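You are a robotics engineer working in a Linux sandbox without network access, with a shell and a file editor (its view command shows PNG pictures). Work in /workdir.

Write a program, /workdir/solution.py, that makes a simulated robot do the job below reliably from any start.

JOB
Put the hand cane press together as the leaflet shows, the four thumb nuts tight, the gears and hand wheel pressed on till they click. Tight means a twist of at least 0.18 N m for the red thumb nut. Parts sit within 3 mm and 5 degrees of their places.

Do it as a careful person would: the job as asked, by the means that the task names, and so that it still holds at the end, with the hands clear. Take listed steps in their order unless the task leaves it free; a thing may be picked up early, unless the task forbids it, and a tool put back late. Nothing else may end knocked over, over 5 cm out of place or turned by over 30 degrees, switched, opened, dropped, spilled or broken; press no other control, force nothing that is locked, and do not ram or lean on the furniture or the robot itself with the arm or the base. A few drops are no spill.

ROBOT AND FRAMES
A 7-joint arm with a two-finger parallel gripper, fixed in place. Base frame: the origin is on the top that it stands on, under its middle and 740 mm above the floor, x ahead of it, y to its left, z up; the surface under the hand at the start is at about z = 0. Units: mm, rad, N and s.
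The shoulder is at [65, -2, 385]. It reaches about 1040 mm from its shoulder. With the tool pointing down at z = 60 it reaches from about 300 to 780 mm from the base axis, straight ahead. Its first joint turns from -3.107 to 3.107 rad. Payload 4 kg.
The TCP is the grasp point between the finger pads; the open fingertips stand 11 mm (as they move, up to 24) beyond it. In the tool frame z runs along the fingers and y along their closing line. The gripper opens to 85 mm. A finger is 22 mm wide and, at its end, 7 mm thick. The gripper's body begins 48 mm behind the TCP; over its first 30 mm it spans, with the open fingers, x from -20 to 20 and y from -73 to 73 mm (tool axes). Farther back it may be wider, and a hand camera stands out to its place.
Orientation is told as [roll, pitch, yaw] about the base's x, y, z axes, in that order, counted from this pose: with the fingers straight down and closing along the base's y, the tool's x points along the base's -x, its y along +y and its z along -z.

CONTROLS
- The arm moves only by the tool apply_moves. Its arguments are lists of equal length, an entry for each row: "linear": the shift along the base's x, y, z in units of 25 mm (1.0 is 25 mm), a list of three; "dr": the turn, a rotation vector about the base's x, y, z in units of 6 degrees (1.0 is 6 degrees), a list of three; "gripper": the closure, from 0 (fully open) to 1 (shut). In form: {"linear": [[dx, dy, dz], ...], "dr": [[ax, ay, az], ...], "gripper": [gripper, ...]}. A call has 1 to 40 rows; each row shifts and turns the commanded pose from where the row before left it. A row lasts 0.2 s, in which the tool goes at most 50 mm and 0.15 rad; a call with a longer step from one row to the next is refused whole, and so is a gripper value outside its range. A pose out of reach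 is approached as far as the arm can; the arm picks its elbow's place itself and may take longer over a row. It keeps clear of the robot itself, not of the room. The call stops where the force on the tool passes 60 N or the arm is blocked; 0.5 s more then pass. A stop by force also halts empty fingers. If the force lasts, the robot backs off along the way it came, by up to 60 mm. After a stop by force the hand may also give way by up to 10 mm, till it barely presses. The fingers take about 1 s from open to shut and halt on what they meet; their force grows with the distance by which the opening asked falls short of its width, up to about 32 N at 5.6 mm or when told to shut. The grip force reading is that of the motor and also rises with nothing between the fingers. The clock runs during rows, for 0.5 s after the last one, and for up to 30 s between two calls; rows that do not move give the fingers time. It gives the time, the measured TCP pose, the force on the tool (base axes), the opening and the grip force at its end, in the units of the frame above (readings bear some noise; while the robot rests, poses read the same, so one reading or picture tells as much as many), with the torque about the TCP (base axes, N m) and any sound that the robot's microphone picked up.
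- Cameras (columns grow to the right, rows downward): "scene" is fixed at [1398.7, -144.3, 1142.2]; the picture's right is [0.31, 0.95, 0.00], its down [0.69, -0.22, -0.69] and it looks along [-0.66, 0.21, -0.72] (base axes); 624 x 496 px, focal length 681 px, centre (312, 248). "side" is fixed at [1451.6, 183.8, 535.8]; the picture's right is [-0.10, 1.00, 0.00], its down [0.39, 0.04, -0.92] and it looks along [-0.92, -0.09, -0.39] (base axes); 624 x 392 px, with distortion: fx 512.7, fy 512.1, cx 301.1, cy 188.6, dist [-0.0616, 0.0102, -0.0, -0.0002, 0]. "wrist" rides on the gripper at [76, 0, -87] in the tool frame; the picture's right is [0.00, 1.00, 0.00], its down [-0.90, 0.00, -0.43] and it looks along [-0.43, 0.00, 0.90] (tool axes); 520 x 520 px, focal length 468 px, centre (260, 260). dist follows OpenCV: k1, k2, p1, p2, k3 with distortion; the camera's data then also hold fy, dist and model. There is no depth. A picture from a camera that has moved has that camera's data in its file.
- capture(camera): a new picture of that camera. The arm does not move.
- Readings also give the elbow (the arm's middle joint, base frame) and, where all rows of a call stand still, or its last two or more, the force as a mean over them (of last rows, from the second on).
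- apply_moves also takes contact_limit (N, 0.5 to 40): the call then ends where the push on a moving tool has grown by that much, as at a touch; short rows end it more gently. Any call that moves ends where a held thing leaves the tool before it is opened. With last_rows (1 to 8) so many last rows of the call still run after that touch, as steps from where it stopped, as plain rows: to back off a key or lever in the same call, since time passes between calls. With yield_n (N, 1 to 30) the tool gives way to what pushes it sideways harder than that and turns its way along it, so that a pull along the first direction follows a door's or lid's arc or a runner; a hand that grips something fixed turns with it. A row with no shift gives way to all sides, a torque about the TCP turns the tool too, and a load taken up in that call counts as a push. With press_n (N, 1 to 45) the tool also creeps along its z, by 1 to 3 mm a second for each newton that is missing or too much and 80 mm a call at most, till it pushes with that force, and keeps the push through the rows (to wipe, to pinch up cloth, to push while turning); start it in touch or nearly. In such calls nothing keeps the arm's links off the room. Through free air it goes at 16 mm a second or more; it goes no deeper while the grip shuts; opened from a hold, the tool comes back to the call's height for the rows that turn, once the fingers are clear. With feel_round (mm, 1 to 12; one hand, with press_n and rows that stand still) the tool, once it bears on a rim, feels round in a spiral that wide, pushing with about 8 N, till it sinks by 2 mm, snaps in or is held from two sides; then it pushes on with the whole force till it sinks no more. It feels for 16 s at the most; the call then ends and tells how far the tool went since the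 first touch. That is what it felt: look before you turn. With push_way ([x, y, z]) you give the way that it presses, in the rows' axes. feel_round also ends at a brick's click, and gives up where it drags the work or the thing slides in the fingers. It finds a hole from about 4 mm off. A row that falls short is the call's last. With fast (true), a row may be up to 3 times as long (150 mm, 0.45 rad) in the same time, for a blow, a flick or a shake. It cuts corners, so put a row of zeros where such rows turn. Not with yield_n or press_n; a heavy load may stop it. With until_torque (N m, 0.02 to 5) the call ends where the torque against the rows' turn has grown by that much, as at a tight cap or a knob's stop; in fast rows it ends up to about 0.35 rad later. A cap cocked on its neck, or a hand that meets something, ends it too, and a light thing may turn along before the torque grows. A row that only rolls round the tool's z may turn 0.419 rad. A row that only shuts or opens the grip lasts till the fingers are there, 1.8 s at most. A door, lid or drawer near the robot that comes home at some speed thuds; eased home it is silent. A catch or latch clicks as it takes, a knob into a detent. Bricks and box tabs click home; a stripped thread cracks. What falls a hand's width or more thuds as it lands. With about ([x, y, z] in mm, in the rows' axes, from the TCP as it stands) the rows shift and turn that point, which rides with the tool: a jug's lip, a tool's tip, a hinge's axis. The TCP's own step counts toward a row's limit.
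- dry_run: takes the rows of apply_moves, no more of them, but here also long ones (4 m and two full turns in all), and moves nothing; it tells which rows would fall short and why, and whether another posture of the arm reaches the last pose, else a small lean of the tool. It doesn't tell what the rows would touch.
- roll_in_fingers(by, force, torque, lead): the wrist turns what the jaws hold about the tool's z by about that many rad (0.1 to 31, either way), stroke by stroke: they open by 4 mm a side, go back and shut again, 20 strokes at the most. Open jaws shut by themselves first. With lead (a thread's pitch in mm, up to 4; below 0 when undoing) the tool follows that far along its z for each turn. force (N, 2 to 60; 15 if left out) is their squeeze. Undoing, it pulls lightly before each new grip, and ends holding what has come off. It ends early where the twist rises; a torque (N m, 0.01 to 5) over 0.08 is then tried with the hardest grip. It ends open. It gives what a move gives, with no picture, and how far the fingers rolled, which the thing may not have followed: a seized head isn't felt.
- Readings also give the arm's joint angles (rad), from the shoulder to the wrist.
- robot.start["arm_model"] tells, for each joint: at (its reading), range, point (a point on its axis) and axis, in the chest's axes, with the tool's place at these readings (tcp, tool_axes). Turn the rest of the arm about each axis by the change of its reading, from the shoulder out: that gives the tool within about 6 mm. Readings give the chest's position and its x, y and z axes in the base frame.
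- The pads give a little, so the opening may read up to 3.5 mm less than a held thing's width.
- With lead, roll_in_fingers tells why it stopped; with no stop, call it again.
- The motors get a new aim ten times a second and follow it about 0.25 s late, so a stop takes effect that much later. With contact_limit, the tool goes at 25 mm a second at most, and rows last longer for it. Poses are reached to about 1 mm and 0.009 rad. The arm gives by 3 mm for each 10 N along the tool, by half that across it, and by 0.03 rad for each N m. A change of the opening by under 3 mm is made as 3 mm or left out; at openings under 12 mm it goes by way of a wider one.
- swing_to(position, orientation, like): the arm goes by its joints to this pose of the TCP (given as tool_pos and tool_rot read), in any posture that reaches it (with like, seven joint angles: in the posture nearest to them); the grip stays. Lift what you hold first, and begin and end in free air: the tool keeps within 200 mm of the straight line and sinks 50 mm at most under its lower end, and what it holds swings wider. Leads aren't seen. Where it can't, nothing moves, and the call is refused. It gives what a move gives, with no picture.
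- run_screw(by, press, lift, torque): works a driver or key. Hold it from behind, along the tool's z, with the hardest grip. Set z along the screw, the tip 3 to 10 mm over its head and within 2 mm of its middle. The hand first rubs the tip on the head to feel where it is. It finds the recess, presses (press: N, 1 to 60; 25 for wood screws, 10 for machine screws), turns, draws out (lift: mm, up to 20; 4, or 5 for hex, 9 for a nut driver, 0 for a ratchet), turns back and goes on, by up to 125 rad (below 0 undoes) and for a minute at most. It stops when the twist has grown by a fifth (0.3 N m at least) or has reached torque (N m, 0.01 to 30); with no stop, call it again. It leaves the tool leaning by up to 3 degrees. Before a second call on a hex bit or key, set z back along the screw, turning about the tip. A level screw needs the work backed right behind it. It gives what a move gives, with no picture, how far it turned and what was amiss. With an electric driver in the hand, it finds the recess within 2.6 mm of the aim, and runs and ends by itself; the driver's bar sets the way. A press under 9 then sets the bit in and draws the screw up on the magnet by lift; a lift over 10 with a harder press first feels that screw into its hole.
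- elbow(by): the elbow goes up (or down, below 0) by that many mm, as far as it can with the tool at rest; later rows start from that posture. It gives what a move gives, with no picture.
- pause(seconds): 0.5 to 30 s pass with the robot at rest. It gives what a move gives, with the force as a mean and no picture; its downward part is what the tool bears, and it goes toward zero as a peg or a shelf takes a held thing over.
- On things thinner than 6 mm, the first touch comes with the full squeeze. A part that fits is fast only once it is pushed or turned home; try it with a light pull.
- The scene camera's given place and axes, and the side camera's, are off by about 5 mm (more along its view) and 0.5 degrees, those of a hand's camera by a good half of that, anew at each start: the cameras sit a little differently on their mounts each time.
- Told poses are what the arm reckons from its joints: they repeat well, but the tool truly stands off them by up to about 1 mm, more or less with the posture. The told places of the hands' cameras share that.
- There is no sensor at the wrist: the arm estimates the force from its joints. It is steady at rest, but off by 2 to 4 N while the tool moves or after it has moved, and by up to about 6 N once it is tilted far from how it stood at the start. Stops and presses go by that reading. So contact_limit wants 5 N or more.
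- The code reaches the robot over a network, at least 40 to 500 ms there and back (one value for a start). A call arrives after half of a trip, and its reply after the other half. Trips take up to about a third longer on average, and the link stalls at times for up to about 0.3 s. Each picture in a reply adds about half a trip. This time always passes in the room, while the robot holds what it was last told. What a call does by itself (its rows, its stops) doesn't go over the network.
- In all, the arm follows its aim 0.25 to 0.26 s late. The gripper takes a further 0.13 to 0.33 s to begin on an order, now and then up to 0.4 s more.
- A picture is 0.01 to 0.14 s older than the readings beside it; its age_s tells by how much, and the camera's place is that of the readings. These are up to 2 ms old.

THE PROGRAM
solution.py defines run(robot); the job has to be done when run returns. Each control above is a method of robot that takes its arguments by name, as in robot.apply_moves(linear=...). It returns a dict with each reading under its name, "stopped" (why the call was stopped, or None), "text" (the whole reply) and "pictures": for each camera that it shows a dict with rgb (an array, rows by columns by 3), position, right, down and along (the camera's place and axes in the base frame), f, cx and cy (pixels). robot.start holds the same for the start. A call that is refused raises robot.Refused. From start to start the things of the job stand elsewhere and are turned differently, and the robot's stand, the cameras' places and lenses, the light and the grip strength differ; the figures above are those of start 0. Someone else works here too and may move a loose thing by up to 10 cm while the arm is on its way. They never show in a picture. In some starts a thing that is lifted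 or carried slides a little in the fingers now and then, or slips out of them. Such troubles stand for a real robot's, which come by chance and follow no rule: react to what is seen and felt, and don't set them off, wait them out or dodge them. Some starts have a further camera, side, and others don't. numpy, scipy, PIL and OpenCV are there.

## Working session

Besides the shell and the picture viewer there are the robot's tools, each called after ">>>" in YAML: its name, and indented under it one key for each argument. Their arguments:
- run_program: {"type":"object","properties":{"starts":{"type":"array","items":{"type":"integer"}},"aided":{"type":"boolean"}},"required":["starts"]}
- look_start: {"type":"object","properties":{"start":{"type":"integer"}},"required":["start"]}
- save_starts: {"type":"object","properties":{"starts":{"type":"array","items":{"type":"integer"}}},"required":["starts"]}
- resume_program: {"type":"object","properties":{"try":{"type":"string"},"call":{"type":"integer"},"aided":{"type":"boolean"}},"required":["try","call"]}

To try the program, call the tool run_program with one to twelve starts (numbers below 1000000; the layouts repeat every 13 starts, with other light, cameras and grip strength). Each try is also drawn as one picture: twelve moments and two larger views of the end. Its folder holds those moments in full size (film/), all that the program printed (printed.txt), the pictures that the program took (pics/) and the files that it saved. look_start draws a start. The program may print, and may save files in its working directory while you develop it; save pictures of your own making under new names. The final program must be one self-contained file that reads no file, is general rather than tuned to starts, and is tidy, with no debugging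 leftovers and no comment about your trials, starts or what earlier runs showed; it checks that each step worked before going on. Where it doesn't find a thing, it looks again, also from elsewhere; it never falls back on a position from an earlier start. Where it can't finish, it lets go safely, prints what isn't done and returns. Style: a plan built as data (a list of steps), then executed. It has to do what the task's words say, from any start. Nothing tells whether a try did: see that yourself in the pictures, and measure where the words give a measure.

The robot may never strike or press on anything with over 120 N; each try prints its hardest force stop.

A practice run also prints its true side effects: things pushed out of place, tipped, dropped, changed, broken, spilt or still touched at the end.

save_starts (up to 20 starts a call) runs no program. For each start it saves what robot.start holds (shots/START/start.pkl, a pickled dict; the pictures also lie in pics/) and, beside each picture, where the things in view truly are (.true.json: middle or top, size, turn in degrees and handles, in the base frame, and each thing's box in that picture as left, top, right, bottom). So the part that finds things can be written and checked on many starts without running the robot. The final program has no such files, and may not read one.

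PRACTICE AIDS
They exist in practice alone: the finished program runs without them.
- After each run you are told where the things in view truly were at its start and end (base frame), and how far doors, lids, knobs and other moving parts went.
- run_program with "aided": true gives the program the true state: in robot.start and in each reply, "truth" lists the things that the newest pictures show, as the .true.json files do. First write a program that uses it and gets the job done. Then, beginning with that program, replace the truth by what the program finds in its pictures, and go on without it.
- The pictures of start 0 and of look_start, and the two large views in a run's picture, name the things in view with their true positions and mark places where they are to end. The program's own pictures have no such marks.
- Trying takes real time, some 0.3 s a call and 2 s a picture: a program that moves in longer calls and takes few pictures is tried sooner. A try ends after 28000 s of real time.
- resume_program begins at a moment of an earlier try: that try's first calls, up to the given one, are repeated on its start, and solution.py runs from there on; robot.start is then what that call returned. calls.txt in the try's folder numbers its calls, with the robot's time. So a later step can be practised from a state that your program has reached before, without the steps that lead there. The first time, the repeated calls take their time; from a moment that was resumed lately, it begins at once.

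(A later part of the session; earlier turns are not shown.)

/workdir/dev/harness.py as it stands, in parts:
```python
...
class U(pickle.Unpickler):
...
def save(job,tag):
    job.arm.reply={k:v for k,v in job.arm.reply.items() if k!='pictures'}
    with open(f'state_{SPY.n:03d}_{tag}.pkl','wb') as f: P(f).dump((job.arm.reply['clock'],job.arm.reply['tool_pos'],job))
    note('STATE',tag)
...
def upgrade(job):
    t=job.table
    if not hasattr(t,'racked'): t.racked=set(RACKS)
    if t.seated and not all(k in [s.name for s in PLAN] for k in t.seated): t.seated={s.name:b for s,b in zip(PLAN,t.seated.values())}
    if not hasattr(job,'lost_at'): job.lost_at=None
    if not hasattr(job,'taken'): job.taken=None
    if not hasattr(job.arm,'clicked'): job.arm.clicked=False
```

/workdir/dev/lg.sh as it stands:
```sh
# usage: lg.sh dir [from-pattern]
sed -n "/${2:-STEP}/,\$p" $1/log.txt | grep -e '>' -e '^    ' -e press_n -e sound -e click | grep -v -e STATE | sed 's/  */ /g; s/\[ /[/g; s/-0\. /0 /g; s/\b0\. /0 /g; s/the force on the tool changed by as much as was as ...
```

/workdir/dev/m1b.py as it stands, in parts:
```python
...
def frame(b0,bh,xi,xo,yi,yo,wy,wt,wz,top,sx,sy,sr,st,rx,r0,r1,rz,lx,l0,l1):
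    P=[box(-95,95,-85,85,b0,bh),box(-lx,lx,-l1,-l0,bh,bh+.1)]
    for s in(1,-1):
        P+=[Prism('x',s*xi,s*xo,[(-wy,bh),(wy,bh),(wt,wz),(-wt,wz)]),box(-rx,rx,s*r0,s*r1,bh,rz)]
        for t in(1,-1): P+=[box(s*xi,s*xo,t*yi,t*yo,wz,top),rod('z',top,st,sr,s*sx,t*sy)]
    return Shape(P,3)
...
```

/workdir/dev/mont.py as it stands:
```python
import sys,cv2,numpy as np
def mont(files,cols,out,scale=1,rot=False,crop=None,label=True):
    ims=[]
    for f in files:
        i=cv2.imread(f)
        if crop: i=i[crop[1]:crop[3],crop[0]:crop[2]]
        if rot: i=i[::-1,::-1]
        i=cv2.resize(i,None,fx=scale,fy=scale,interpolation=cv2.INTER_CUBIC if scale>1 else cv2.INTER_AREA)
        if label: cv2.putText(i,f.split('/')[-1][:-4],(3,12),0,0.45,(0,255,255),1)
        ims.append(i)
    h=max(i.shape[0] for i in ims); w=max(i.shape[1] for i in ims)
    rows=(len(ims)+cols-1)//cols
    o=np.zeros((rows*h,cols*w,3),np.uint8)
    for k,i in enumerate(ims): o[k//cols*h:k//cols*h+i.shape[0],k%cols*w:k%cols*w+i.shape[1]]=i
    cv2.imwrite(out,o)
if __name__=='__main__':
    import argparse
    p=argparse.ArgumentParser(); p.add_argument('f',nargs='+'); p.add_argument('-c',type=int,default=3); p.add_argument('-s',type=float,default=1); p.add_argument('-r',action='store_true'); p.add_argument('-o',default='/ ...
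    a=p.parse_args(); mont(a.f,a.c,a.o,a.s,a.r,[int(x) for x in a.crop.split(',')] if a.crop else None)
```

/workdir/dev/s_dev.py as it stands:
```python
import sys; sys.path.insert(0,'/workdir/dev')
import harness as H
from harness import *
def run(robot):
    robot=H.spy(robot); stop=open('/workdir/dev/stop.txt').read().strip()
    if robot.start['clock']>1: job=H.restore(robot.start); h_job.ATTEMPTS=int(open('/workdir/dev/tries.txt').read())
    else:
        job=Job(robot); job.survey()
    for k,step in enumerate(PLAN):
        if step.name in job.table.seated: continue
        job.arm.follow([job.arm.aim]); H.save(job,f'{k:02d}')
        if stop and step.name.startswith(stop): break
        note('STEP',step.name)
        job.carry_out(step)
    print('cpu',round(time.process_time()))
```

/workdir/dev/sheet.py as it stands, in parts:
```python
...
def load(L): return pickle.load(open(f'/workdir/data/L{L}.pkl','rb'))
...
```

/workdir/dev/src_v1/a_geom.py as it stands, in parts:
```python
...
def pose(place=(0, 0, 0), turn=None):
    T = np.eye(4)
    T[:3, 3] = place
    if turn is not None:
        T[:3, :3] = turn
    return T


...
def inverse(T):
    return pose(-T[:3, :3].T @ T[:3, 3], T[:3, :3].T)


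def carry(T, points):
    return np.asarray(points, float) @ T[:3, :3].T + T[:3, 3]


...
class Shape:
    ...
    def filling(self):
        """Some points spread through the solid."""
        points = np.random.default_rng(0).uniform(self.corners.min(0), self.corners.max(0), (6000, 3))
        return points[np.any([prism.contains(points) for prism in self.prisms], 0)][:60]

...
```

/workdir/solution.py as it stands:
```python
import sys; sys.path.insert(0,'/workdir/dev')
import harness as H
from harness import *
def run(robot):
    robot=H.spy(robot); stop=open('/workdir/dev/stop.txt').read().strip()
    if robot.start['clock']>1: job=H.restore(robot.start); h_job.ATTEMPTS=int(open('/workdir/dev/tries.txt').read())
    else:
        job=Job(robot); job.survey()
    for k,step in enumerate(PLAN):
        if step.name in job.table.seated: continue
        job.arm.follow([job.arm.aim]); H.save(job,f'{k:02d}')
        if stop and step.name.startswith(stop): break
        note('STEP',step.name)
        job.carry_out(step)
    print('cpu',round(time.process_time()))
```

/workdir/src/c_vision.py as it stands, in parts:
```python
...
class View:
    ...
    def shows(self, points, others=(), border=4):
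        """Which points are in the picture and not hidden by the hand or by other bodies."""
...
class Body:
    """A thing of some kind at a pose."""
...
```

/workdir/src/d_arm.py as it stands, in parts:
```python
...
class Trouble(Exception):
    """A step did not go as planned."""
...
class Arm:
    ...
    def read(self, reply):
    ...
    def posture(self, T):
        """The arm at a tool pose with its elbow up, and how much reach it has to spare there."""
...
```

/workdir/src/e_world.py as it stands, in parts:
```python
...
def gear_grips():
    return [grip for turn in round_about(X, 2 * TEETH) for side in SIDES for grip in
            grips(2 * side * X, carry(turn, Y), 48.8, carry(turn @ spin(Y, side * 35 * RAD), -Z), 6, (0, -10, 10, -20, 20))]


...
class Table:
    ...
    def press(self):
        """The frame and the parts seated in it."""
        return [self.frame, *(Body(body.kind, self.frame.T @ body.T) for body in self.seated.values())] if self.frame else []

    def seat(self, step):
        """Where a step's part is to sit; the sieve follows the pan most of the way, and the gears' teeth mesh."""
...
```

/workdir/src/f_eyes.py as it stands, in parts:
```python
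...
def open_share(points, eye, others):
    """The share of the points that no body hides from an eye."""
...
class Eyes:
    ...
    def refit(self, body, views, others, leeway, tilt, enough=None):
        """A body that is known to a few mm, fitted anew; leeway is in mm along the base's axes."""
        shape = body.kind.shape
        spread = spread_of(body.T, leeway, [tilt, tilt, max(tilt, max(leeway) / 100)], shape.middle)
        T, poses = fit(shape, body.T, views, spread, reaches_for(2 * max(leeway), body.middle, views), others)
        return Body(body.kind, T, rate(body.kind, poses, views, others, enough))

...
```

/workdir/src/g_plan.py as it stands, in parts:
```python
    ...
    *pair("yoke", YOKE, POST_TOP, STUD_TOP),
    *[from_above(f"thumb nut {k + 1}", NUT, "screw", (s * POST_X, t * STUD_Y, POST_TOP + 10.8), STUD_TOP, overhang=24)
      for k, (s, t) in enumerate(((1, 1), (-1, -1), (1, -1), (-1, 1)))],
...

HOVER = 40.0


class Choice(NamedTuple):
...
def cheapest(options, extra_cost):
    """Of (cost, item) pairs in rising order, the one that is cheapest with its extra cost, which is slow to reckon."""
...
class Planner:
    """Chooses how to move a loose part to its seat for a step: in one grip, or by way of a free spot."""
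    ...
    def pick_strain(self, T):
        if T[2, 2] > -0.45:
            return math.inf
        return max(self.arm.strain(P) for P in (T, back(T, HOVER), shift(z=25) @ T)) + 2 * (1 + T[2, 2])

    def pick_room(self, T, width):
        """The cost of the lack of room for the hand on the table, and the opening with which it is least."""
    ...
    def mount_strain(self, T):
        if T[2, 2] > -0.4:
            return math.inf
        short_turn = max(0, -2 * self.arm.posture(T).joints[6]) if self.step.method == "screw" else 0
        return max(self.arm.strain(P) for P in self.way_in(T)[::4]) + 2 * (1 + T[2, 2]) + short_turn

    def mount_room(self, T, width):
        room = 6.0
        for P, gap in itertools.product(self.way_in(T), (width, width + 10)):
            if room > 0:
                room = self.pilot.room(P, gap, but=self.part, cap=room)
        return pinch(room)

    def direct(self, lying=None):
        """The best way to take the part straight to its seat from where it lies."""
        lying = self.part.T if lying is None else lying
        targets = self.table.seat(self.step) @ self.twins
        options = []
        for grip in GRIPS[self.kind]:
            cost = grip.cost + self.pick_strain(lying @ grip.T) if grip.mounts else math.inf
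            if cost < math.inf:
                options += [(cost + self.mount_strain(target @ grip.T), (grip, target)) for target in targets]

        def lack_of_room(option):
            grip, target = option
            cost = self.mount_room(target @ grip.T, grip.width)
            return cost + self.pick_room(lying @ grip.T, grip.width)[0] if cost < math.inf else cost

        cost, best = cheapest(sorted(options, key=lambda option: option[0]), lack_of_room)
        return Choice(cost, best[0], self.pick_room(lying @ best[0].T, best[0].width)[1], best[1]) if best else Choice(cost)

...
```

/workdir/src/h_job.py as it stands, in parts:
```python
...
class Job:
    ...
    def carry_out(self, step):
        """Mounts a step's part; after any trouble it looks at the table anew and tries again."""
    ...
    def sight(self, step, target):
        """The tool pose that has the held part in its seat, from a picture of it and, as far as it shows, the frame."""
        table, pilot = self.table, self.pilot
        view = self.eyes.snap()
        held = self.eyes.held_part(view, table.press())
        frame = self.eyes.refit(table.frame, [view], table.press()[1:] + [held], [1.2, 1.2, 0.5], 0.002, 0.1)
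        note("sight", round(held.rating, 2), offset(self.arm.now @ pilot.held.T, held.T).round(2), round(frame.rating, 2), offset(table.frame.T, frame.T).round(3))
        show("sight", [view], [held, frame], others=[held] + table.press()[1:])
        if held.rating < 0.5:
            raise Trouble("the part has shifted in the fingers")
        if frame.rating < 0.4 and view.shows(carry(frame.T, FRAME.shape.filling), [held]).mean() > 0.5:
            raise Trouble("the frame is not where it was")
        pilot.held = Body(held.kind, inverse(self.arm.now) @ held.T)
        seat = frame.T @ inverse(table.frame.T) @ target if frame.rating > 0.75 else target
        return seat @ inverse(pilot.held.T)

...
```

>>> resume_program:
  try: "019_start9"
  call: 534

```text
start 9: the program ran to its end; ended at 2235 s after 206 calls; force stops 0; side effects: none; picture: runs/020_start9/film.png
truly, at the start (base frame, mm): green cane press frame middle [578.0, 24.0, 95.0], turned -41.0 degrees; steel juice pan middle [228.0, -271.0, 19.0], turned 117.0 degrees; pulp sieve middle [355.0, -109.0, 19.0], turned 46.0 degrees; bronze bearing middle [332.0, -354.0, 18.0], turned 129.0 degrees; white spacer bearing middle [522.0, -161.0, 27.0], turned 138.0 degrees; black pressure bearing middle [347.0, -219.0, 27.0], turned -35.0 degrees; green yoke middle [413.0, -160.0, 14.0], turned 135.0 degrees; bronze bearing middle [379.0, -372.0, 18.0], turned 46.0 degrees; white spacer bearing middle [417.0, -333.0, 31.0], turned 46.0 degrees; black pressure bearing middle [455.0, -293.0, 27.0], turned 46.0 degrees; green yoke middle [540.0, -263.0, 14.0], turned -129.0 degrees; grooved short roller middle [734.0, 232.0, 30.0], turned 134.0 degrees; fluted long roller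 middle [688.0, 292.0, 30.0], turned 136.0 degrees; red thumb nut middle [773.0, 36.0, 16.0], turned 171.0 degrees; red thumb nut middle [846.0, 56.0, 16.0], turned -115.0 degrees; red thumb nut middle [944.0, 134.0, 11.0], turned -70.0 degrees
truly, at the end (base frame, mm): green cane press frame middle [578.0, 24.0, 95.0], turned -41.0 degrees; steel juice pan middle [577.0, 23.0, 28.0], turned -42.0 degrees; pulp sieve middle [577.0, 23.0, 44.0], turned 138.0 degrees; bronze bearing middle [626.0, -18.0, 75.0], turned -42.0 degrees; white spacer bearing middle [530.0, 66.0, 108.0], turned -42.0 degrees; black pressure bearing middle [530.0, 66.0, 150.0], turned 138.0 degrees; green yoke middle [530.0, 66.0, 174.0], turned -41.0 degrees; bronze bearing middle [530.0, 67.0, 75.0], turned -42.0 degrees; white spacer bearing middle [626.0, -19.0, 108.0], turned 138.0 degrees; black pressure bearing middle [626.0, -19.0, 150.0], turned -41.0 degrees; green yoke middle [626.0, -19.0, 174.0], turned 139.0 degrees; grooved short roller middle [585.0, 18.0, 84.0], turned -132.0 degrees; fluted long roller middle [592.0, 12.0, 130.0], turned -133.0 degrees; red thumb nut middle [644.0, 2.0, 187.0], turned -158.0 degrees; red thumb nut middle [548.0, 87.0, 187.0], turned 91.0 degrees; red thumb nut middle [512.0, 46.0, 187.0], turned -147.0 degrees
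resumed 019_start9/state_042_13.pkl
cpu 27
```

```bash
cd /workdir; bash dev/lg.sh runs/020_start9 STEP 170; grep roll_in runs/020_start9/log.txt | cut -c1-8,70-330
```

```text
 > STEP thumb nut 2
 > search [('thumb nut', 1.07, [939.8, 137.1, 5.8, -12.8, -43.8, 152.4])] 0.4s
 > search ('NONE', ['black gear']) 1.4s
 > choice inf 25.13
 > pick 33 6.3 [0.53 0.38 -0.76] [0.12 -0.27 -0.96]
 > hover 1.07 [0.26 0.16 0.18 0.02 -0.01 0 ]
 > gripped 26.8 26.26666666666667 [0.31 -0.45 0.2 0 0 0 ]
 > carried 1.03 [0 -1.11 0.74 -0.02 0.01 0.01]
 > down None [0.5 -0.2 -1.1 0 0 0 ]
 > search [('thumb nut', 1.09, [516.6, -211.1, 8.3, -0.2, 0.3, 0.4])] 0.3s
 > choice 0.33 inf
 > pick 43 0.0 [0 0 -1.] [0 0 -1.]
 > hover 1.07 [0.42 0.42 0.2 0 -0.02 0 ]
 > gripped 25.6 24.6 [-0.22 0 -0.19 0 0 0 ]
 > sight 1.08 [0.02 -0.1 1.34 0.01 -0.02 0.01] 0.93 [0.064 0.066 -0.063 0.001 0 0.007]
 > sight 1.11 [0.45 0.23 0.66 0 -0.01 0 ] 1.01 [-0.625 0.724 0.449 0 0.003 -0.001]
 > entry [0.18 0.31 0.28 0 0 0 ]
 > entered stopped in row 4: TOUCH 8.0 lead 10
#52 t1417.6 apply_moves 3 {'press_n': 8, 'feel_round': 3, 'push_way': [-0.0, -0.0, -1.0]} p[513.7, 47.5, 215.0] f[-0.2, -2.7, 0.0] gap25.6/38.2 J0.005,0.682 stopped in ro
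 
 > felt 7.7 [1.35 -0.44 -7.77 0 -0.02 0 ]
 > on stud [1.35 -0.44 -7.77 0 -0.02 0 ] [-0.2 -2.7 0 ] 0.682
#53 t1422.5 apply_moves 21 {'press_n': 5} p[511.7, 44.3, 214.4] f[-0.6, 2.0, 3.7] gap25.2/37.6 J0.721,-1.648 
 
 > started 21 [-1.86 -0.1 34.26] [-0.6 2. 3.7] -1.648
 
 > rolled 4.3 [-0.26 0.51 32.45] [-0.3 -0.5 -2. ] [0.07, 0.04, -0.03]
 
 > rolled 1.8 [-0.08 0.14 32.06] [-0.8 0.2 -1.9] [0.0, -0.19, 0.06]
 
 > rolled 0.2 [0.67 0.65 30.15] [0.7 -0.4 -1.1] [0.18, 0.15, -0.12]
 > register 0.94 [-0.108 0.398 0.113 0 0.002 0.003]
 > check 1.06 [0.6 -0.1 0.3] [-1.5 -0.9 -0.2]
 > STEP thumb nut 3
 > search [('thumb nut', 1.12, [867.6, 179.8, 9.0, -0.6, 0.4, -1.3])] 0.3s
 > search ('NONE', ['brass gear']) 0.0s
 > choice inf 2.0
 > pick 43 1.0 [0.43 0.23 -0.87] [0.1 -0.49 -0.87]
 > hover 1.13 [0.23 0.26 0.05 0 0 0 ]
 > gripped 24.8 24.6 [-0.1 -0.38 -0.53 0 0 0 ]
 > carried 1.16 [0.01 0.89 0.17 -0.01 0.01 0 ]
 > down None [1. 0 -0.5 0 0 0 ]
 > search [('thumb nut', 1.08, [512.9, -222.7, 7.8, 0.7, 0.3, -0.3])] 0.3s
 > choice 0.47 inf
 > pick 43 0.0 [0 0.01 -1. ] [0 0 -1.]
 > hover 1.03 [-0.02 0.08 0.09 0.01 0.01 0 ]
 > gripped 24.8 24.6 [-0.32 0.15 0.32 0 0 0 ]
 > sight 1.1 [-0.71 0.11 0.94 0 0.01 0 ] 0.76 [0.064 -0.335 0.796 -0.002 -0.001 0 ]
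 > sight 1.1 [-0.95 0.17 0.5 0 0.01 0 ] 0.96 [-0.001 0.043 0.613 0 0 -0.002]
 > entry [0.33 -0.17 0.31 0 0 0 ]
 > entered stopped in row 4: TOUCH 7.5 lead 10
 > on stud [0.77 -0.04 -7.5 0 0.01 0 ] [0.8 0.8 -0.4] 0.901
#120 t1721.7 apply_moves 21 {'press_n': 5} p[608.6, -38.6, 214.3] f[-3.8, 0.8, 5.4] gap24.8/37.1 J0.691,-1.588 
 
 > started 21 [-0.14 -0.36 34.21] [-3.8 0.8 5.4] -1.588
 
 > rolled 4.2 [0.21 -0.45 30.71] [0.6 -0.6 -1.6] [0.05, 0.13, -0.12]
 
 > rolled 1.7 [0.47 -0.75 32.21] [0.5 -1. -1.1] [0.21, 0.0, -0.03]
 
 > rolled 0.1 [0.1 -0.02 28.81] [0.1 -1.7 -0.5] [0.32, -0.02, -0.06]
 > register 0.95 [0.195 -0.285 0.107 -0.002 -0.002 -0.005]
 > check 1.1 [-0.5 0.4 0.1] [0.2 0.4 0 ]
 > STEP thumb nut 4
 > search [('thumb nut', 1.14, [845.9, 55.8, 8.1, 1.1, 1.3, 3.3])] 0.4s
 > search ('NONE', ['hand wheel', 'brass gear', 'black gear']) 1.0s
 > choice inf 1.89
 > pick 43 1.0 [0.43 -0.21 -0.88] [-0.45 -0.22 -0.87]
 > hover 1.1 [-0.4 -0.02 0.1 -0.01 0 0 ]
 > gripped 25.6 24.6 [-0.05 0.15 -0.11 0 0 0 ]
 > carried 1.11 [-0.93 0.64 0.41 0 -0.01 0 ]
 > down None [0.1 -0.1 -0.5 0 0 0 ]
 > search [('thumb nut', 1.09, [512.8, -221.8, 7.9, -0.1, 0.1, 1.2])] 0.3s
 > choice 0.38 inf
 > pick 43 0.0 [0 0 -1.] [0 0 -1.]
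 > hover 1.07 [-0.23 -0.18 0.33 -0.01 0.01 0 ]
 > gripped 25.6 24.6 [-0.25 -0.08 0.23 0 0 0 ]
 > sight 1.05 [-0.55 0.03 1.04 0 0 0 ] 0.96 [-0.371 0.054 0.261 -0.002 0.001 0.002]
 > sight 1.11 [-0.71 0.12 0.63 0 0.01 0 ] 0.97 [-0.269 0.623 0.641 -0.001 0.001 0.001]
 > entry [0.15 0.2 0.38 0 0 0 ]
 > entered stopped in row 4: TOUCH 8.0 lead 10
#189 t2033.7 apply_moves 3 {'press_n': 8, 'feel_round': 3, 'push_way': [-0.0, -0.0, -1.0]} p[548.6, 86.9, 215.0] f[1.4, 0.3, 1.0] gap25.6/37.5 J0.0,0.66 stopped in row 3:
 
 > felt 7.7 [1.39 -0.2 -7.74 0 -0.01 0 ]
 > on stud [1.39 -0.2 -7.74 0 -0.01 0 ] [1.4 0.3 1. ] 0.66
#190 t2038.6 apply_moves 21 {'press_n': 5} p[548.1, 86.2, 214.7] f[-1.0, -0.4, 3.2] gap25.6/37.8 J0.731,-1.761 
 
 > started 21 [0.57 -0.34 34.5 ] [-1. -0.4 3.2] -1.761
 
 > rolled 4.7 [0.3 -0.03 31.8 ] [0.3 0.4 -0.9] [-0.11, 0.08, -0.06]
 
 > rolled 2.2 [0.14 -0.31 31.4 ] [0.6 0.1 -2.3] [0.1, 0.03, -0.13]
 
 > rolled 0.4 [0.28 -0.31 30.5 ] [-0.3 -0.8 -1.1] [0.19, -0.14, -0.08]
 > register 0.87 [-0.212 0.099 0.118 -0.001 0.002 0.004]
 > check 1.09 [0.1 -0.1 0.3] [0.2 -0.7 -1.2]
#57 t148'lead': 1.25} p[512.3, 45.9, 212.6] f[-0.3, -0.5, -2.0] gap38.0/0.1 J0.963,-2.946  {'mean force': [-0.37, -0.56, -2.07], 'fingers rolled': 13.963, 'strokes': 5}
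#59 t154'lead': 1.25} p[512.7, 45.8, 212.2] f[-0.8, 0.2, -1.9] gap38.0/0.0 J0.963,-2.962  {'mean force': [-0.78, 0.06, -1.9], 'fingers rolled': 12.566, 'strokes': 5}
#61 t160'lead': 1.25} p[512.8, 46.7, 210.3] f[0.7, -0.4, -1.1] gap38.0/0.0 J0.517,-1.555 the twist at the wrist rose to the torque asked for {'mean force': [0.95, -0.3, -1.04], 'fingers rolled': 8.308, 'strokes': 5}
#124 t17 'lead': 1.25} p[608.3, -38.8, 210.8] f[0.6, -0.6, -1.6] gap38.0/0.0 J0.859,-2.904  {'mean force': [0.69, -0.66, -1.55], 'fingers rolled': 13.963, 'strokes': 5}
#126 t18 'lead': 1.25} p[607.9, -38.8, 212.3] f[0.5, -1.0, -1.1] gap38.0/0.0 J0.848,-2.918  {'mean force': [0.49, -0.97, -1.05], 'fingers rolled': 12.566, 'strokes': 5}
#128 t19 'lead': 1.25} p[608.7, -39.0, 208.9] f[0.1, -1.7, -0.5] gap38.0/0.0 J0.386,-1.286 the twist at the wrist rose to the torque asked for {'mean force': [0.3, -1.82, -0.54], 'fingers rolled': 8.308, 'strokes': 5}
#194 t21 'lead': 1.25} p[548.5, 86.2, 212.0] f[0.3, 0.4, -0.9] gap38.4/0.0 J0.892,-2.929  {'mean force': [0.32, 0.21, -1.01], 'fingers rolled': 13.788, 'strokes': 5}
#196 t21 'lead': 1.25} p[548.4, 86.5, 211.6] f[0.6, 0.1, -2.3] gap38.4/0.1 J0.88,-2.934  {'mean force': [0.58, 0.0, -2.3], 'fingers rolled': 12.566, 'strokes': 5}
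#198 t22 'lead': 1.25} p[548.3, 86.4, 210.7] f[-0.3, -0.8, -1.1] gap38.0/0.1 J0.487,-1.667 the twist at the wrist rose to the torque asked for {'mean force': [-0.24, -0.81, -1.17], 'fingers rolled': 8.744, 'strokes': 5}
```

View /workdir/runs/020_start9/film.png

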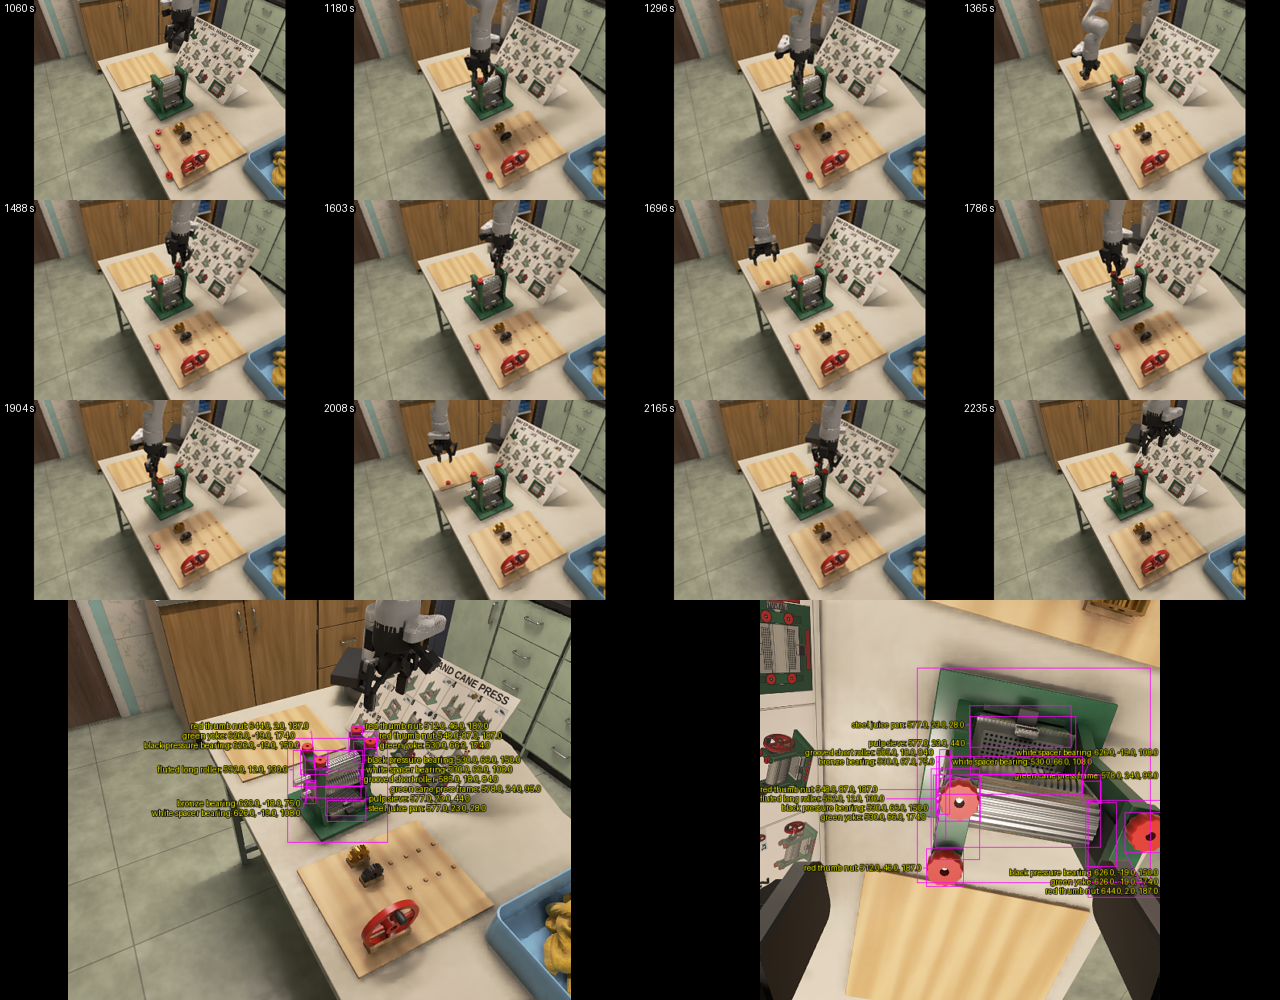

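```bash
cd /workdir && ls -l --time-style=full-iso runs/020_start9/*.pkl runs/020_start9/o*nut.jpg | awk '{print $7,$9}' | cut -c1-8,19-; tail -2 runs/020_start9/calls.txt; python3 - <<'E'
p='src/g_plan.py'; s=open(p).read()
s=s.replace("POST_TOP + 10.8), STUD_TOP, overhang=24)","POST_TOP + 10.8), STUD_TOP + 1, overhang=24)")
open(p,'w').write(s)
E
echo -n "" > dev/stop.txt; echo 1 > dev/tries.txt
```

```text
01:21:57 runs/020_start9/o009_thumb_nut.jpg
01:22:50 runs/020_start9/o033_thumb_nut.jpg
01:23:49 runs/020_start9/o055_nut.jpg
01:29:08 runs/020_start9/o077_thumb_nut.jpg
01:29:58 runs/020_start9/o103_thumb_nut.jpg
01:30:38 runs/020_start9/o122_nut.jpg
01:35:23 runs/020_start9/o144_thumb_nut.jpg
01:36:06 runs/020_start9/o170_thumb_nut.jpg
01:37:01 runs/020_start9/o192_nut.jpg
01:21:44 runs/020_start9/state_001_13.pkl
01:28:56 runs/020_start9/state_069_14.pkl
01:35:12 runs/020_start9/state_136_15.pkl
01:41:23 runs/020_start9/state_206_16.pkl
739 2233.9 s capture
740 2234.9 s apply_moves
```

>>> resume_program:
  try: "020_start9"
  call: 740

```text
start 9: the program crashed; ended at 2289 s after 25 calls; force stops 0; side effects: cp gear0 is still touched; picture: runs/021_start9/film.png
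truly, at the start (base frame, mm): green cane press frame middle [578.0, 24.0, 95.0], turned -41.0 degrees; steel juice pan middle [228.0, -271.0, 19.0], turned 117.0 degrees; pulp sieve middle [355.0, -109.0, 19.0], turned 46.0 degrees; bronze bearing middle [332.0, -354.0, 18.0], turned 129.0 degrees; white spacer bearing middle [522.0, -161.0, 27.0], turned 138.0 degrees; black pressure bearing middle [347.0, -219.0, 27.0], turned -35.0 degrees; green yoke middle [413.0, -160.0, 14.0], turned 135.0 degrees; bronze bearing middle [379.0, -372.0, 18.0], turned 46.0 degrees; white spacer bearing middle [417.0, -333.0, 31.0], turned 46.0 degrees; black pressure bearing middle [455.0, -293.0, 27.0], turned 46.0 degrees; green yoke middle [540.0, -263.0, 14.0], turned -129.0 degrees; grooved short roller middle [734.0, 232.0, 30.0], turned 134.0 degrees; fluted long roller middle [688.0, 292.0, 30.0], turned 136.0 degrees; red thumb nut middle [773.0, 36.0, 16.0], turned 171.0 degrees; red thumb nut middle [846.0, 56.0, 16.0], turned -115.0 degrees; red thumb nut middle [944.0, 134.0, 11.0], turned -70.0 degrees
truly, at the end (base frame, mm): green cane press frame middle [578.0, 24.0, 95.0], turned -41.0 degrees; steel juice pan middle [577.0, 23.0, 28.0], turned -42.0 degrees; pulp sieve middle [577.0, 23.0, 44.0], turned 138.0 degrees; bronze bearing middle [626.0, -18.0, 75.0], turned -42.0 degrees; white spacer bearing middle [530.0, 66.0, 108.0], turned -42.0 degrees; black pressure bearing middle [530.0, 66.0, 150.0], turned 138.0 degrees; green yoke middle [530.0, 66.0, 174.0], turned -41.0 degrees; white spacer bearing middle [626.0, -19.0, 108.0], turned 138.0 degrees; black pressure bearing middle [626.0, -19.0, 150.0], turned -41.0 degrees; green yoke middle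 [626.0, -19.0, 174.0], turned 139.0 degrees; grooved short roller middle [585.0, 18.0, 84.0], turned -132.0 degrees; fluted long roller middle [592.0, 12.0, 130.0], turned -133.0 degrees; red thumb nut middle [644.0, 2.0, 187.0], turned -158.0 degrees; red thumb nut middle [548.0, 87.0, 187.0], turned 91.0 degrees; red thumb nut middle [512.0, 46.0, 187.0], turned -147.0 degrees; red thumb nut middle [608.0, -39.0, 187.0], turned 164.0 degrees
resumed 020_start9/state_206_16.pkl
brass gear: the part has shifted in the fingers
Traceback (most recent call last):
  File "solution.py", line 14, in run
    job.carry_out(step)
    ~~~~~~~~~~~~~^^^^^^
  File "/workdir/src/h_job.py", line 41, in carry_out
    raise Trouble(f"gave up on the {step.name}")
d_arm.Trouble: gave up on the brass gear
```

```bash
cd /workdir; bash dev/lg.sh runs/021_start9 STEP 170; python3 dev/mont.py runs/021_start9/o*.jpg -c 2 -s 1; ls runs/021_start9
```

```text
 > STEP brass gear
 > search [('brass gear', 1.01, [733.0, 117.0, 31.1, -0.1, -0.0, 45.1])] 1.3s
 > search ('NONE', ['hand wheel']) 0.0s
 > choice 1.72 inf
 > pick 67 0.8 [0.18 0.18 -0.97] [-0.26 0 -0.97]
 > hover 1.09 [-0.27 0.18 -0.2 0 0 0 ]
 > gripped 44.8 48.8 [-0.56 -0.25 0.04 0 0 0 ]
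 > sight 1.06 [-0.11 0.29 0.09 0 0.01 0 ] 0.94 [0.651 -0.503 -0.377 0.002 -0.003 -0.001]
 > sight 0.0 [0 0 0 0 0 0.] 0.0 [0 0 0 0 0 0.]
 > TROUBLE the part has shifted in the fingers [661. -49. 100.]
calls.txt
film
film.png
log.txt
o009_brass_gear.jpg
o009_hand_wheel.jpg
o022_sight.jpg
o025_sight.jpg
pics
printed.txt
solution.py
state_001_16.pkl
```

View /workdir/v/a.png

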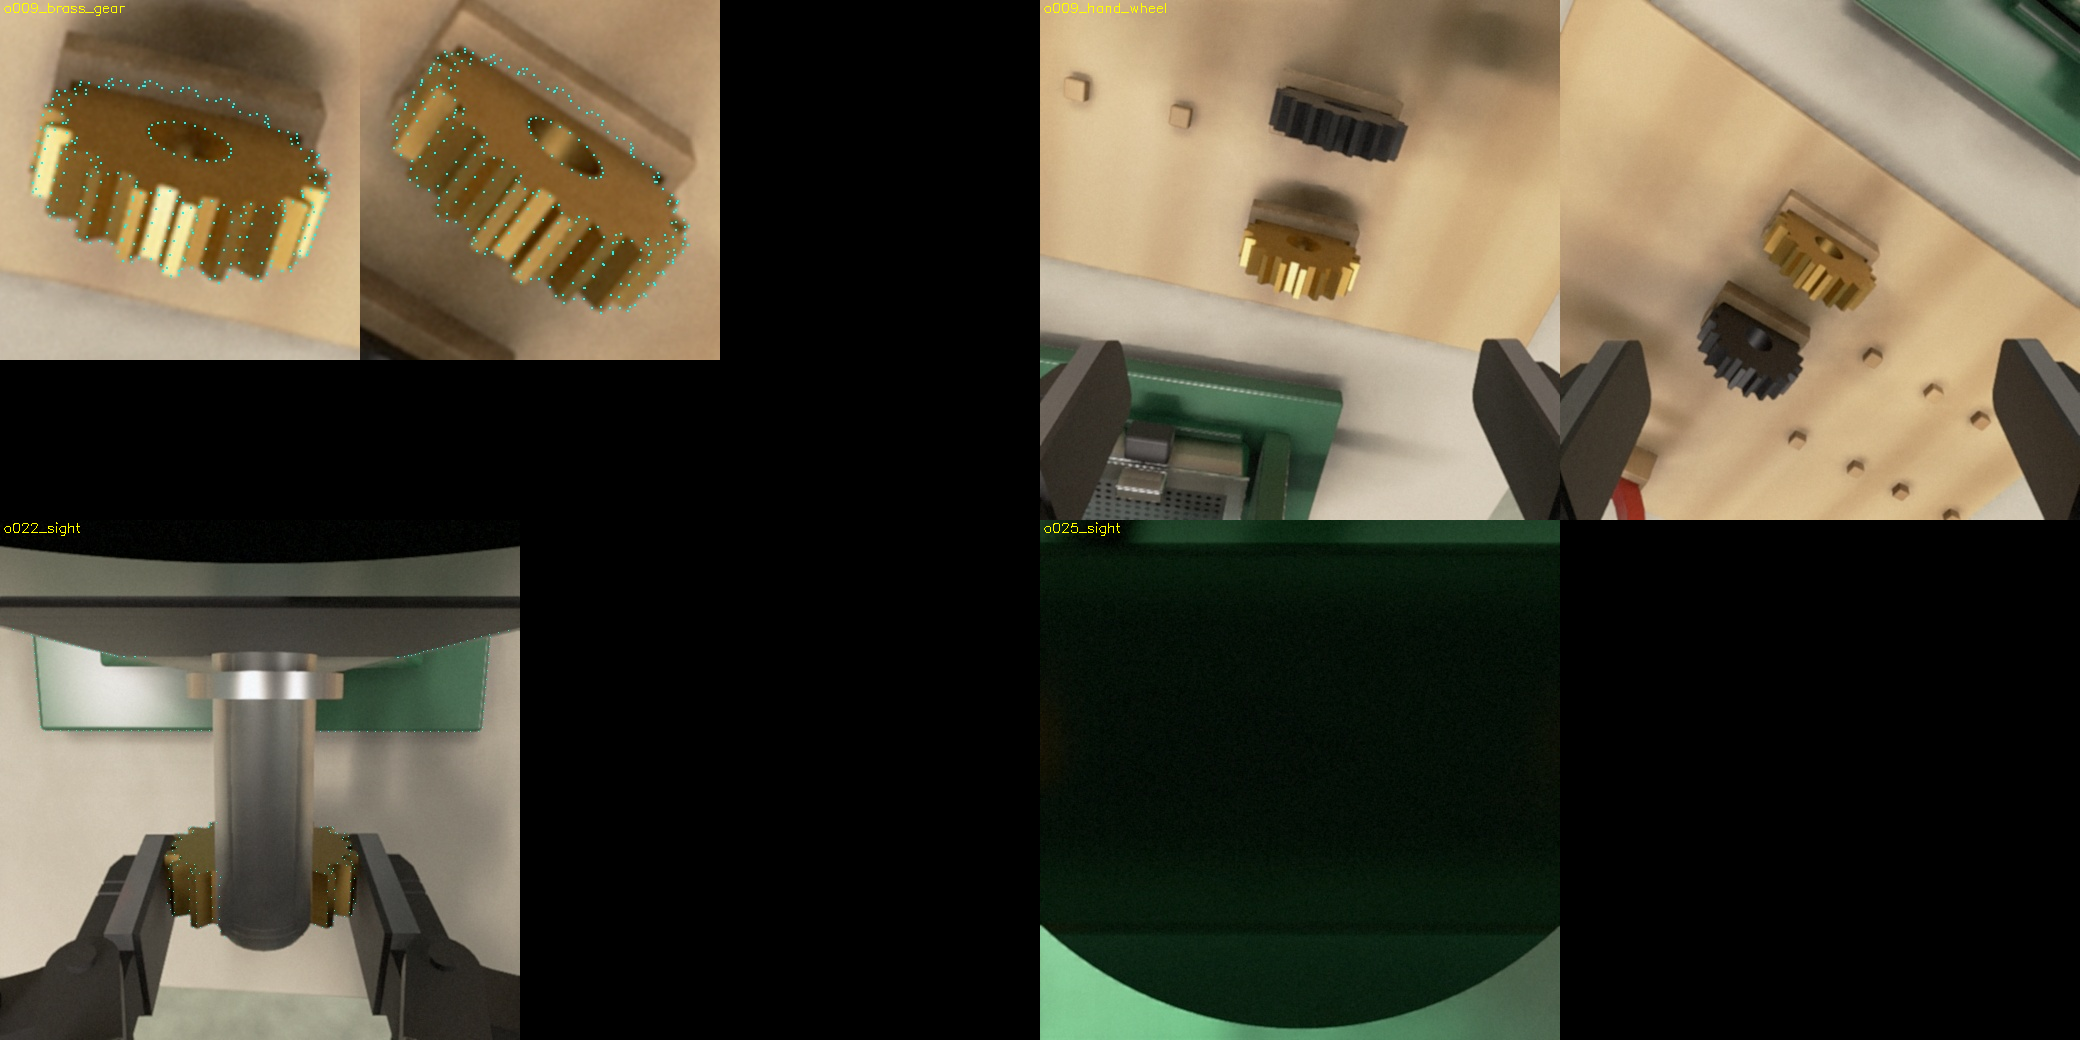

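```bash
cd /workdir && python3 - <<'E'
p='src/e_world.py'; s=open(p).read()
s=s.replace("carry(turn, Y), 48.8,","carry(turn, Y), 45.5,")
open(p,'w').write(s)
p='src/g_plan.py'; s=open(p).read()
s=s.replace('''    def direct(self, lying=None):''','''    def mount_view(self, T, target):
        """The cost of the press hiding the part from the camera as it meets its guides."""
        away = pose(self.table.frame.T[:3, :3] @ self.step.out * (self.step.lead + 5))
        points = carry(away @ target, self.kind.shape.filling[:20])
        return 3 * (1 - open_share(points, (away @ T)[:3] @ LENS_PLACE, self.table.press())) ** 2

    def direct(self, lying=None):''')
s=s.replace('''            return cost + self.pick_room(lying @ grip.T, grip.width)[0] if cost < math.inf else cost

        cost, best = cheapest(sorted(options, key=lambda option: option[0]), lack_of_room)''','''            if cost < math.inf:
                cost += self.pick_room(lying @ grip.T, grip.width)[0] + self.mount_view(target @ grip.T, target)
            return cost

        cost, best = cheapest(sorted(options, key=lambda option: option[0]), lack_of_room)''')
s=s.replace("HOVER = 40.0\n","HOVER = 40.0\nLENS_PLACE = (76, 0, -87, 1)\n")
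open(p,'w').write(s)
p='src/h_job.py'; s=open(p).read()
s=s.replace('''        if held.rating < 0.5:
            raise Trouble("the part has shifted in the fingers")
''','''        if held.rating < 0.5:
            held = Body(held.kind, self.arm.now @ pilot.held.T)
            if view.shows(carry(held.T, held.kind.shape.filling), table.press()).mean() > 0.25:
                raise Trouble("the part has shifted in the fingers")
''')
open(p,'w').write(s)
E
```

```text
(no output)
```

>>> resume_program:
  try: "020_start9"
  call: 740

```text
start 9: the program crashed; ended at 2287 s after 25 calls; force stops 0; side effects: cp gear0 is still touched; picture: runs/022_start9/film.png
truly, at the start (base frame, mm): green cane press frame middle [578.0, 24.0, 95.0], turned -41.0 degrees; steel juice pan middle [228.0, -271.0, 19.0], turned 117.0 degrees; pulp sieve middle [355.0, -109.0, 19.0], turned 46.0 degrees; bronze bearing middle [332.0, -354.0, 18.0], turned 129.0 degrees; white spacer bearing middle [522.0, -161.0, 27.0], turned 138.0 degrees; black pressure bearing middle [347.0, -219.0, 27.0], turned -35.0 degrees; green yoke middle [413.0, -160.0, 14.0], turned 135.0 degrees; bronze bearing middle [379.0, -372.0, 18.0], turned 46.0 degrees; white spacer bearing middle [417.0, -333.0, 31.0], turned 46.0 degrees; black pressure bearing middle [455.0, -293.0, 27.0], turned 46.0 degrees; green yoke middle [540.0, -263.0, 14.0], turned -129.0 degrees; grooved short roller middle [734.0, 232.0, 30.0], turned 134.0 degrees; fluted long roller middle [688.0, 292.0, 30.0], turned 136.0 degrees; red thumb nut middle [773.0, 36.0, 16.0], turned 171.0 degrees; red thumb nut middle [846.0, 56.0, 16.0], turned -115.0 degrees; red thumb nut middle [944.0, 134.0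, 11.0], turned -70.0 degrees
truly, at the end (base frame, mm): green cane press frame middle [578.0, 24.0, 95.0], turned -41.0 degrees; steel juice pan middle [577.0, 23.0, 28.0], turned -42.0 degrees; pulp sieve middle [577.0, 23.0, 44.0], turned 138.0 degrees; bronze bearing middle [626.0, -18.0, 75.0], turned -42.0 degrees; white spacer bearing middle [530.0, 66.0, 108.0], turned -42.0 degrees; black pressure bearing middle [530.0, 66.0, 150.0], turned 138.0 degrees; green yoke middle [530.0, 66.0, 174.0], turned -41.0 degrees; white spacer bearing middle [626.0, -19.0, 108.0], turned 138.0 degrees; black pressure bearing middle [626.0, -19.0, 150.0], turned -41.0 degrees; green yoke middle [626.0, -19.0, 174.0], turned 139.0 degrees; grooved short roller middle [585.0, 18.0, 84.0], turned -132.0 degrees; fluted long roller middle [592.0, 12.0, 130.0], turned -133.0 degrees; red thumb nut middle [644.0, 2.0, 187.0], turned -158.0 degrees; red thumb nut middle [548.0, 87.0, 187.0], turned 91.0 degrees; red thumb nut middle [512.0, 46.0, 187.0], turned -147.0 degrees; red thumb nut middle [608.0, -39.0, 187.0], turned 164.0 degrees
resumed 021_start9/state_001_16.pkl
brass gear: the frame is not where it was
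Traceback (most recent call last):
  File "solution.py", line 14, in run
    job.carry_out(step)
    ~~~~~~~~~~~~~^^^^^^
  File "/workdir/src/h_job.py", line 41, in carry_out
    raise Trouble(f"gave up on the {step.name}")
d_arm.Trouble: gave up on the brass gear
```

```bash
cd /workdir; bash dev/lg.sh runs/022_start9 STEP 170; cat > dev/t_gear.py <<'E'
import sys; sys.path.insert(0,'/workdir/dev')
import harness as H
from harness import *
class S: 
    log=open('/dev/null','w'); n=0
H.SPY=S()
c,p,job=H.U(open(sys.argv[1],'rb')).load(); H.upgrade(job)
step=PLAN[int(sys.argv[2])]
part=[b for b in job.table.loose if b.kind is step.kind][0]
P=Planner(job.pilot,part,step)
targets=job.table.seat(step)@P.twins
F=inverse(job.table.frame.T)
rows=[]
for g in GRIPS[step.kind]:
    c=g.cost+P.pick_strain(part.T@g.T)
    if c<5:
        for t in targets:
            T=t@g.T; m=P.mount_strain(T)
            if c+m<5: rows.append((c+m,c,g,t))
rows.sort(key=lambda r:r[0]); print(len(rows))
out=[]
for cm,c,g,t in rows[:400]:
    T=t@g.T; mr=P.mount_room(T,g.width)
    if mr<9:
        pr=P.pick_room(part.T@g.T,g.width)[0]; mv=P.mount_view(T,t)
        out.append((cm+mr+pr+mv,f"tot {cm+mr+pr+mv:.2f} grip {g.cost:.1f} pick {c-g.cost:.1f}+{pr:.1f} mount {cm-c:.1f}+{mr:.1f}+{mv:.1f} z {(F@T)[:3,2].round(2)} x {(F@T)[:3,0].round(2)} J7 {job.arm.posture(T).joints[6]:.1f} {job.arm.posture(part.T@g.T).joints[6]:.1f}"))
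for _,o in sorted(out)[:12]: print(o)
E
python3 dev/t_gear.py runs/020_start9/state_206_16.pkl 16
```

```text
 > STEP brass gear
 > search [('brass gear', 1.01, [733.0, 117.0, 31.1, -0.1, 0.1, 45.1])] 1.2s
 > search ('NONE', ['hand wheel']) 0.0s
 > choice 4.9 inf
 > pick 64 0.8 [0.18 0.18 -0.97] [-0.26 0 -0.97]
 > hover 1.09 [-0.06 0.07 -0.21 0 0 0 ]
 > gripped 44.8 45.5 [0.07 -0.16 -0.15 0 0 0 ]
 > sight 1.02 [-0.21 0.8 0.36 0 0.01 0 ] 0.97 [0.733 -0.453 -0.373 0 -0.001 -0.002]
 > sight 0.0 [0 0 0 0 0 0.] 0.0 [0 0 0 0 0 0.]
 > TROUBLE the frame is not where it was [662. -49. 100.]
413
tot 4.81 grip 0.8 pick 0.1+0.1 mount 0.6+0.2+3.0 z [-0.26  0.   -0.97] x [-0.97  0.    0.26] J7 2.6 0.9
tot 5.48 grip 0.4 pick 0.2+0.6 mount 2.2+2.1+0.0 z [-0.42  0.28 -0.86] x [-0.91 -0.13  0.4 ] J7 3.0 1.4
tot 7.71 grip 0.8 pick 0.1+2.1 mount 1.3+0.4+3.0 z [-0.26 -0.15 -0.95] x [-0.97  0.04  0.26] J7 2.5 1.0
tot 7.74 grip 0.8 pick 0.1+2.1 mount 1.3+0.4+3.0 z [-0.26  0.15 -0.95] x [-0.97 -0.04  0.26] J7 2.8 1.0
tot 7.83 grip 0.8 pick 0.2+2.1 mount 1.3+0.4+3.0 z [-0.26 -0.15 -0.95] x [-0.97  0.04  0.26] J7 2.5 0.7
tot 7.86 grip 0.8 pick 0.2+2.1 mount 1.3+0.4+3.0 z [-0.26  0.15 -0.95] x [-0.97 -0.04  0.26] J7 2.8 0.7
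tot 8.44 grip 0.8 pick 0.1+0.1 mount 2.2+2.2+3.0 z [-0.26  0.3  -0.92] x [-0.97 -0.08  0.25] J7 3.0 0.9
tot inf grip 0.4 pick 0.2+inf mount 0.3+2.1+0.0 z [-0.42  0.28 -0.86] x [ 0.91  0.13 -0.4 ] J7 -0.2 -1.8
tot inf grip 0.4 pick 0.2+inf mount 1.2+0.4+0.0 z [-0.42  0.14 -0.9 ] x [ 0.91  0.07 -0.42] J7 -0.3 -1.8
tot inf grip 0.4 pick 0.2+inf mount 2.3+0.4+0.3 z [-0.42  0.14 -0.9 ] x [-0.91 -0.07  0.42] J7 2.8 1.3
tot inf grip 0.4 pick 0.3+inf mount 0.3+2.1+0.0 z [-0.42  0.28 -0.86] x [ 0.91  0.13 -0.4 ] J7 -0.2 -1.9
tot inf grip 0.4 pick 0.3+inf mount 2.2+2.1+0.0 z [-0.42  0.28 -0.86] x [-0.91 -0.13  0.4 ] J7 3.0 1.2
```

```bash
cd /workdir && python3 - <<'E'
p='src/h_job.py'; s=open(p).read()
s=s.replace('''        frame = self.eyes.refit(table.frame, [view], table.press()[1:] + [held], [1.2, 1.2, 0.5], 0.002, 0.1)
''','''        others = table.press()[1:] + [held]
        frame = self.eyes.refit(table.frame, [view], others, [1.2, 1.2, 0.5], 0.002, 0.1)
''')
s=s.replace("FRAME.shape.filling), [held]).mean() > 0.5","FRAME.shape.filling), others).mean() > 0.5")
open(p,'w').write(s)
p='dev/s_dev.py'; s=open(p).read()
s=s.replace("        job.carry_out(step)\n","        try: job.carry_out(step)\n        except Trouble as t: print('FAILED',t); break\n")
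s=s.replace("    print('cpu'","    H.save(job,'end'); print('cpu'")
open(p,'w').write(s)
E
cp dev/s_dev.py solution.py
```

```text
(no output)
```

>>> resume_program:
  try: "020_start9"
  call: 740

```text
start 9: the program ran to its end; ended at 2441 s after 106 calls; force stops 0; side effects: cp wheel is still touched; picture: runs/023_start9/film.png
truly, at the start (base frame, mm): green cane press frame middle [578.0, 24.0, 95.0], turned -41.0 degrees; steel juice pan middle [228.0, -271.0, 19.0], turned 117.0 degrees; pulp sieve middle [355.0, -109.0, 19.0], turned 46.0 degrees; bronze bearing middle [332.0, -354.0, 18.0], turned 129.0 degrees; white spacer bearing middle [522.0, -161.0, 27.0], turned 138.0 degrees; black pressure bearing middle [347.0, -219.0, 27.0], turned -35.0 degrees; green yoke middle [413.0, -160.0, 14.0], turned 135.0 degrees; bronze bearing middle [379.0, -372.0, 18.0], turned 46.0 degrees; white spacer bearing middle [417.0, -333.0, 31.0], turned 46.0 degrees; black pressure bearing middle [455.0, -293.0, 27.0], turned 46.0 degrees; green yoke middle [540.0, -263.0, 14.0], turned -129.0 degrees; grooved short roller middle [734.0, 232.0, 30.0], turned 134.0 degrees; fluted long roller middle [688.0, 292.0, 30.0], turned 136.0 degrees; red thumb nut middle [773.0, 36.0, 16.0], turned 171.0 degrees; red thumb nut middle [846.0, 56.0, 16.0], turned -115.0 degrees; red thumb nut middle [944.0, 134.0, 11.0], turned -70.0 degrees
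truly, at the end (base frame, mm): green cane press frame middle [578.0, 24.0, 95.0], turned -41.0 degrees; steel juice pan middle [577.0, 23.0, 28.0], turned -42.0 degrees; pulp sieve middle [577.0, 23.0, 44.0], turned 138.0 degrees; bronze bearing middle [626.0, -18.0, 75.0], turned -42.0 degrees; white spacer bearing middle [530.0, 67.0, 108.0], turned -42.0 degrees; black pressure bearing middle [530.0, 66.0, 150.0], turned 138.0 degrees; green yoke middle [530.0, 66.0, 174.0], turned -41.0 degrees; white spacer bearing middle [626.0, -19.0, 108.0], turned 138.0 degrees; black pressure bearing middle [626.0, -19.0, 150.0], turned -42.0 degrees; green yoke middle [626.0, -19.0, 174.0], turned 139.0 degrees; grooved short roller middle [582.0, 20.0, 84.0], turned -136.0 degrees; fluted long roller middle [590.0, 13.0, 130.0], turned 97.0 degrees; red thumb nut middle [644.0, 2.0, 187.0], turned -158.0 degrees; red thumb nut middle [548.0, 87.0, 187.0], turned 91.0 degrees; red thumb nut middle [512.0, 46.0, 187.0], turned -147.0 degrees; red thumb nut middle [608.0, -39.0, 187.0], turned 164.0 degrees
resumed 022_start9/state_001_16.pkl
hand wheel: it found no way there; nothing moved
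FAILED gave up on the hand wheel
cpu 14
```

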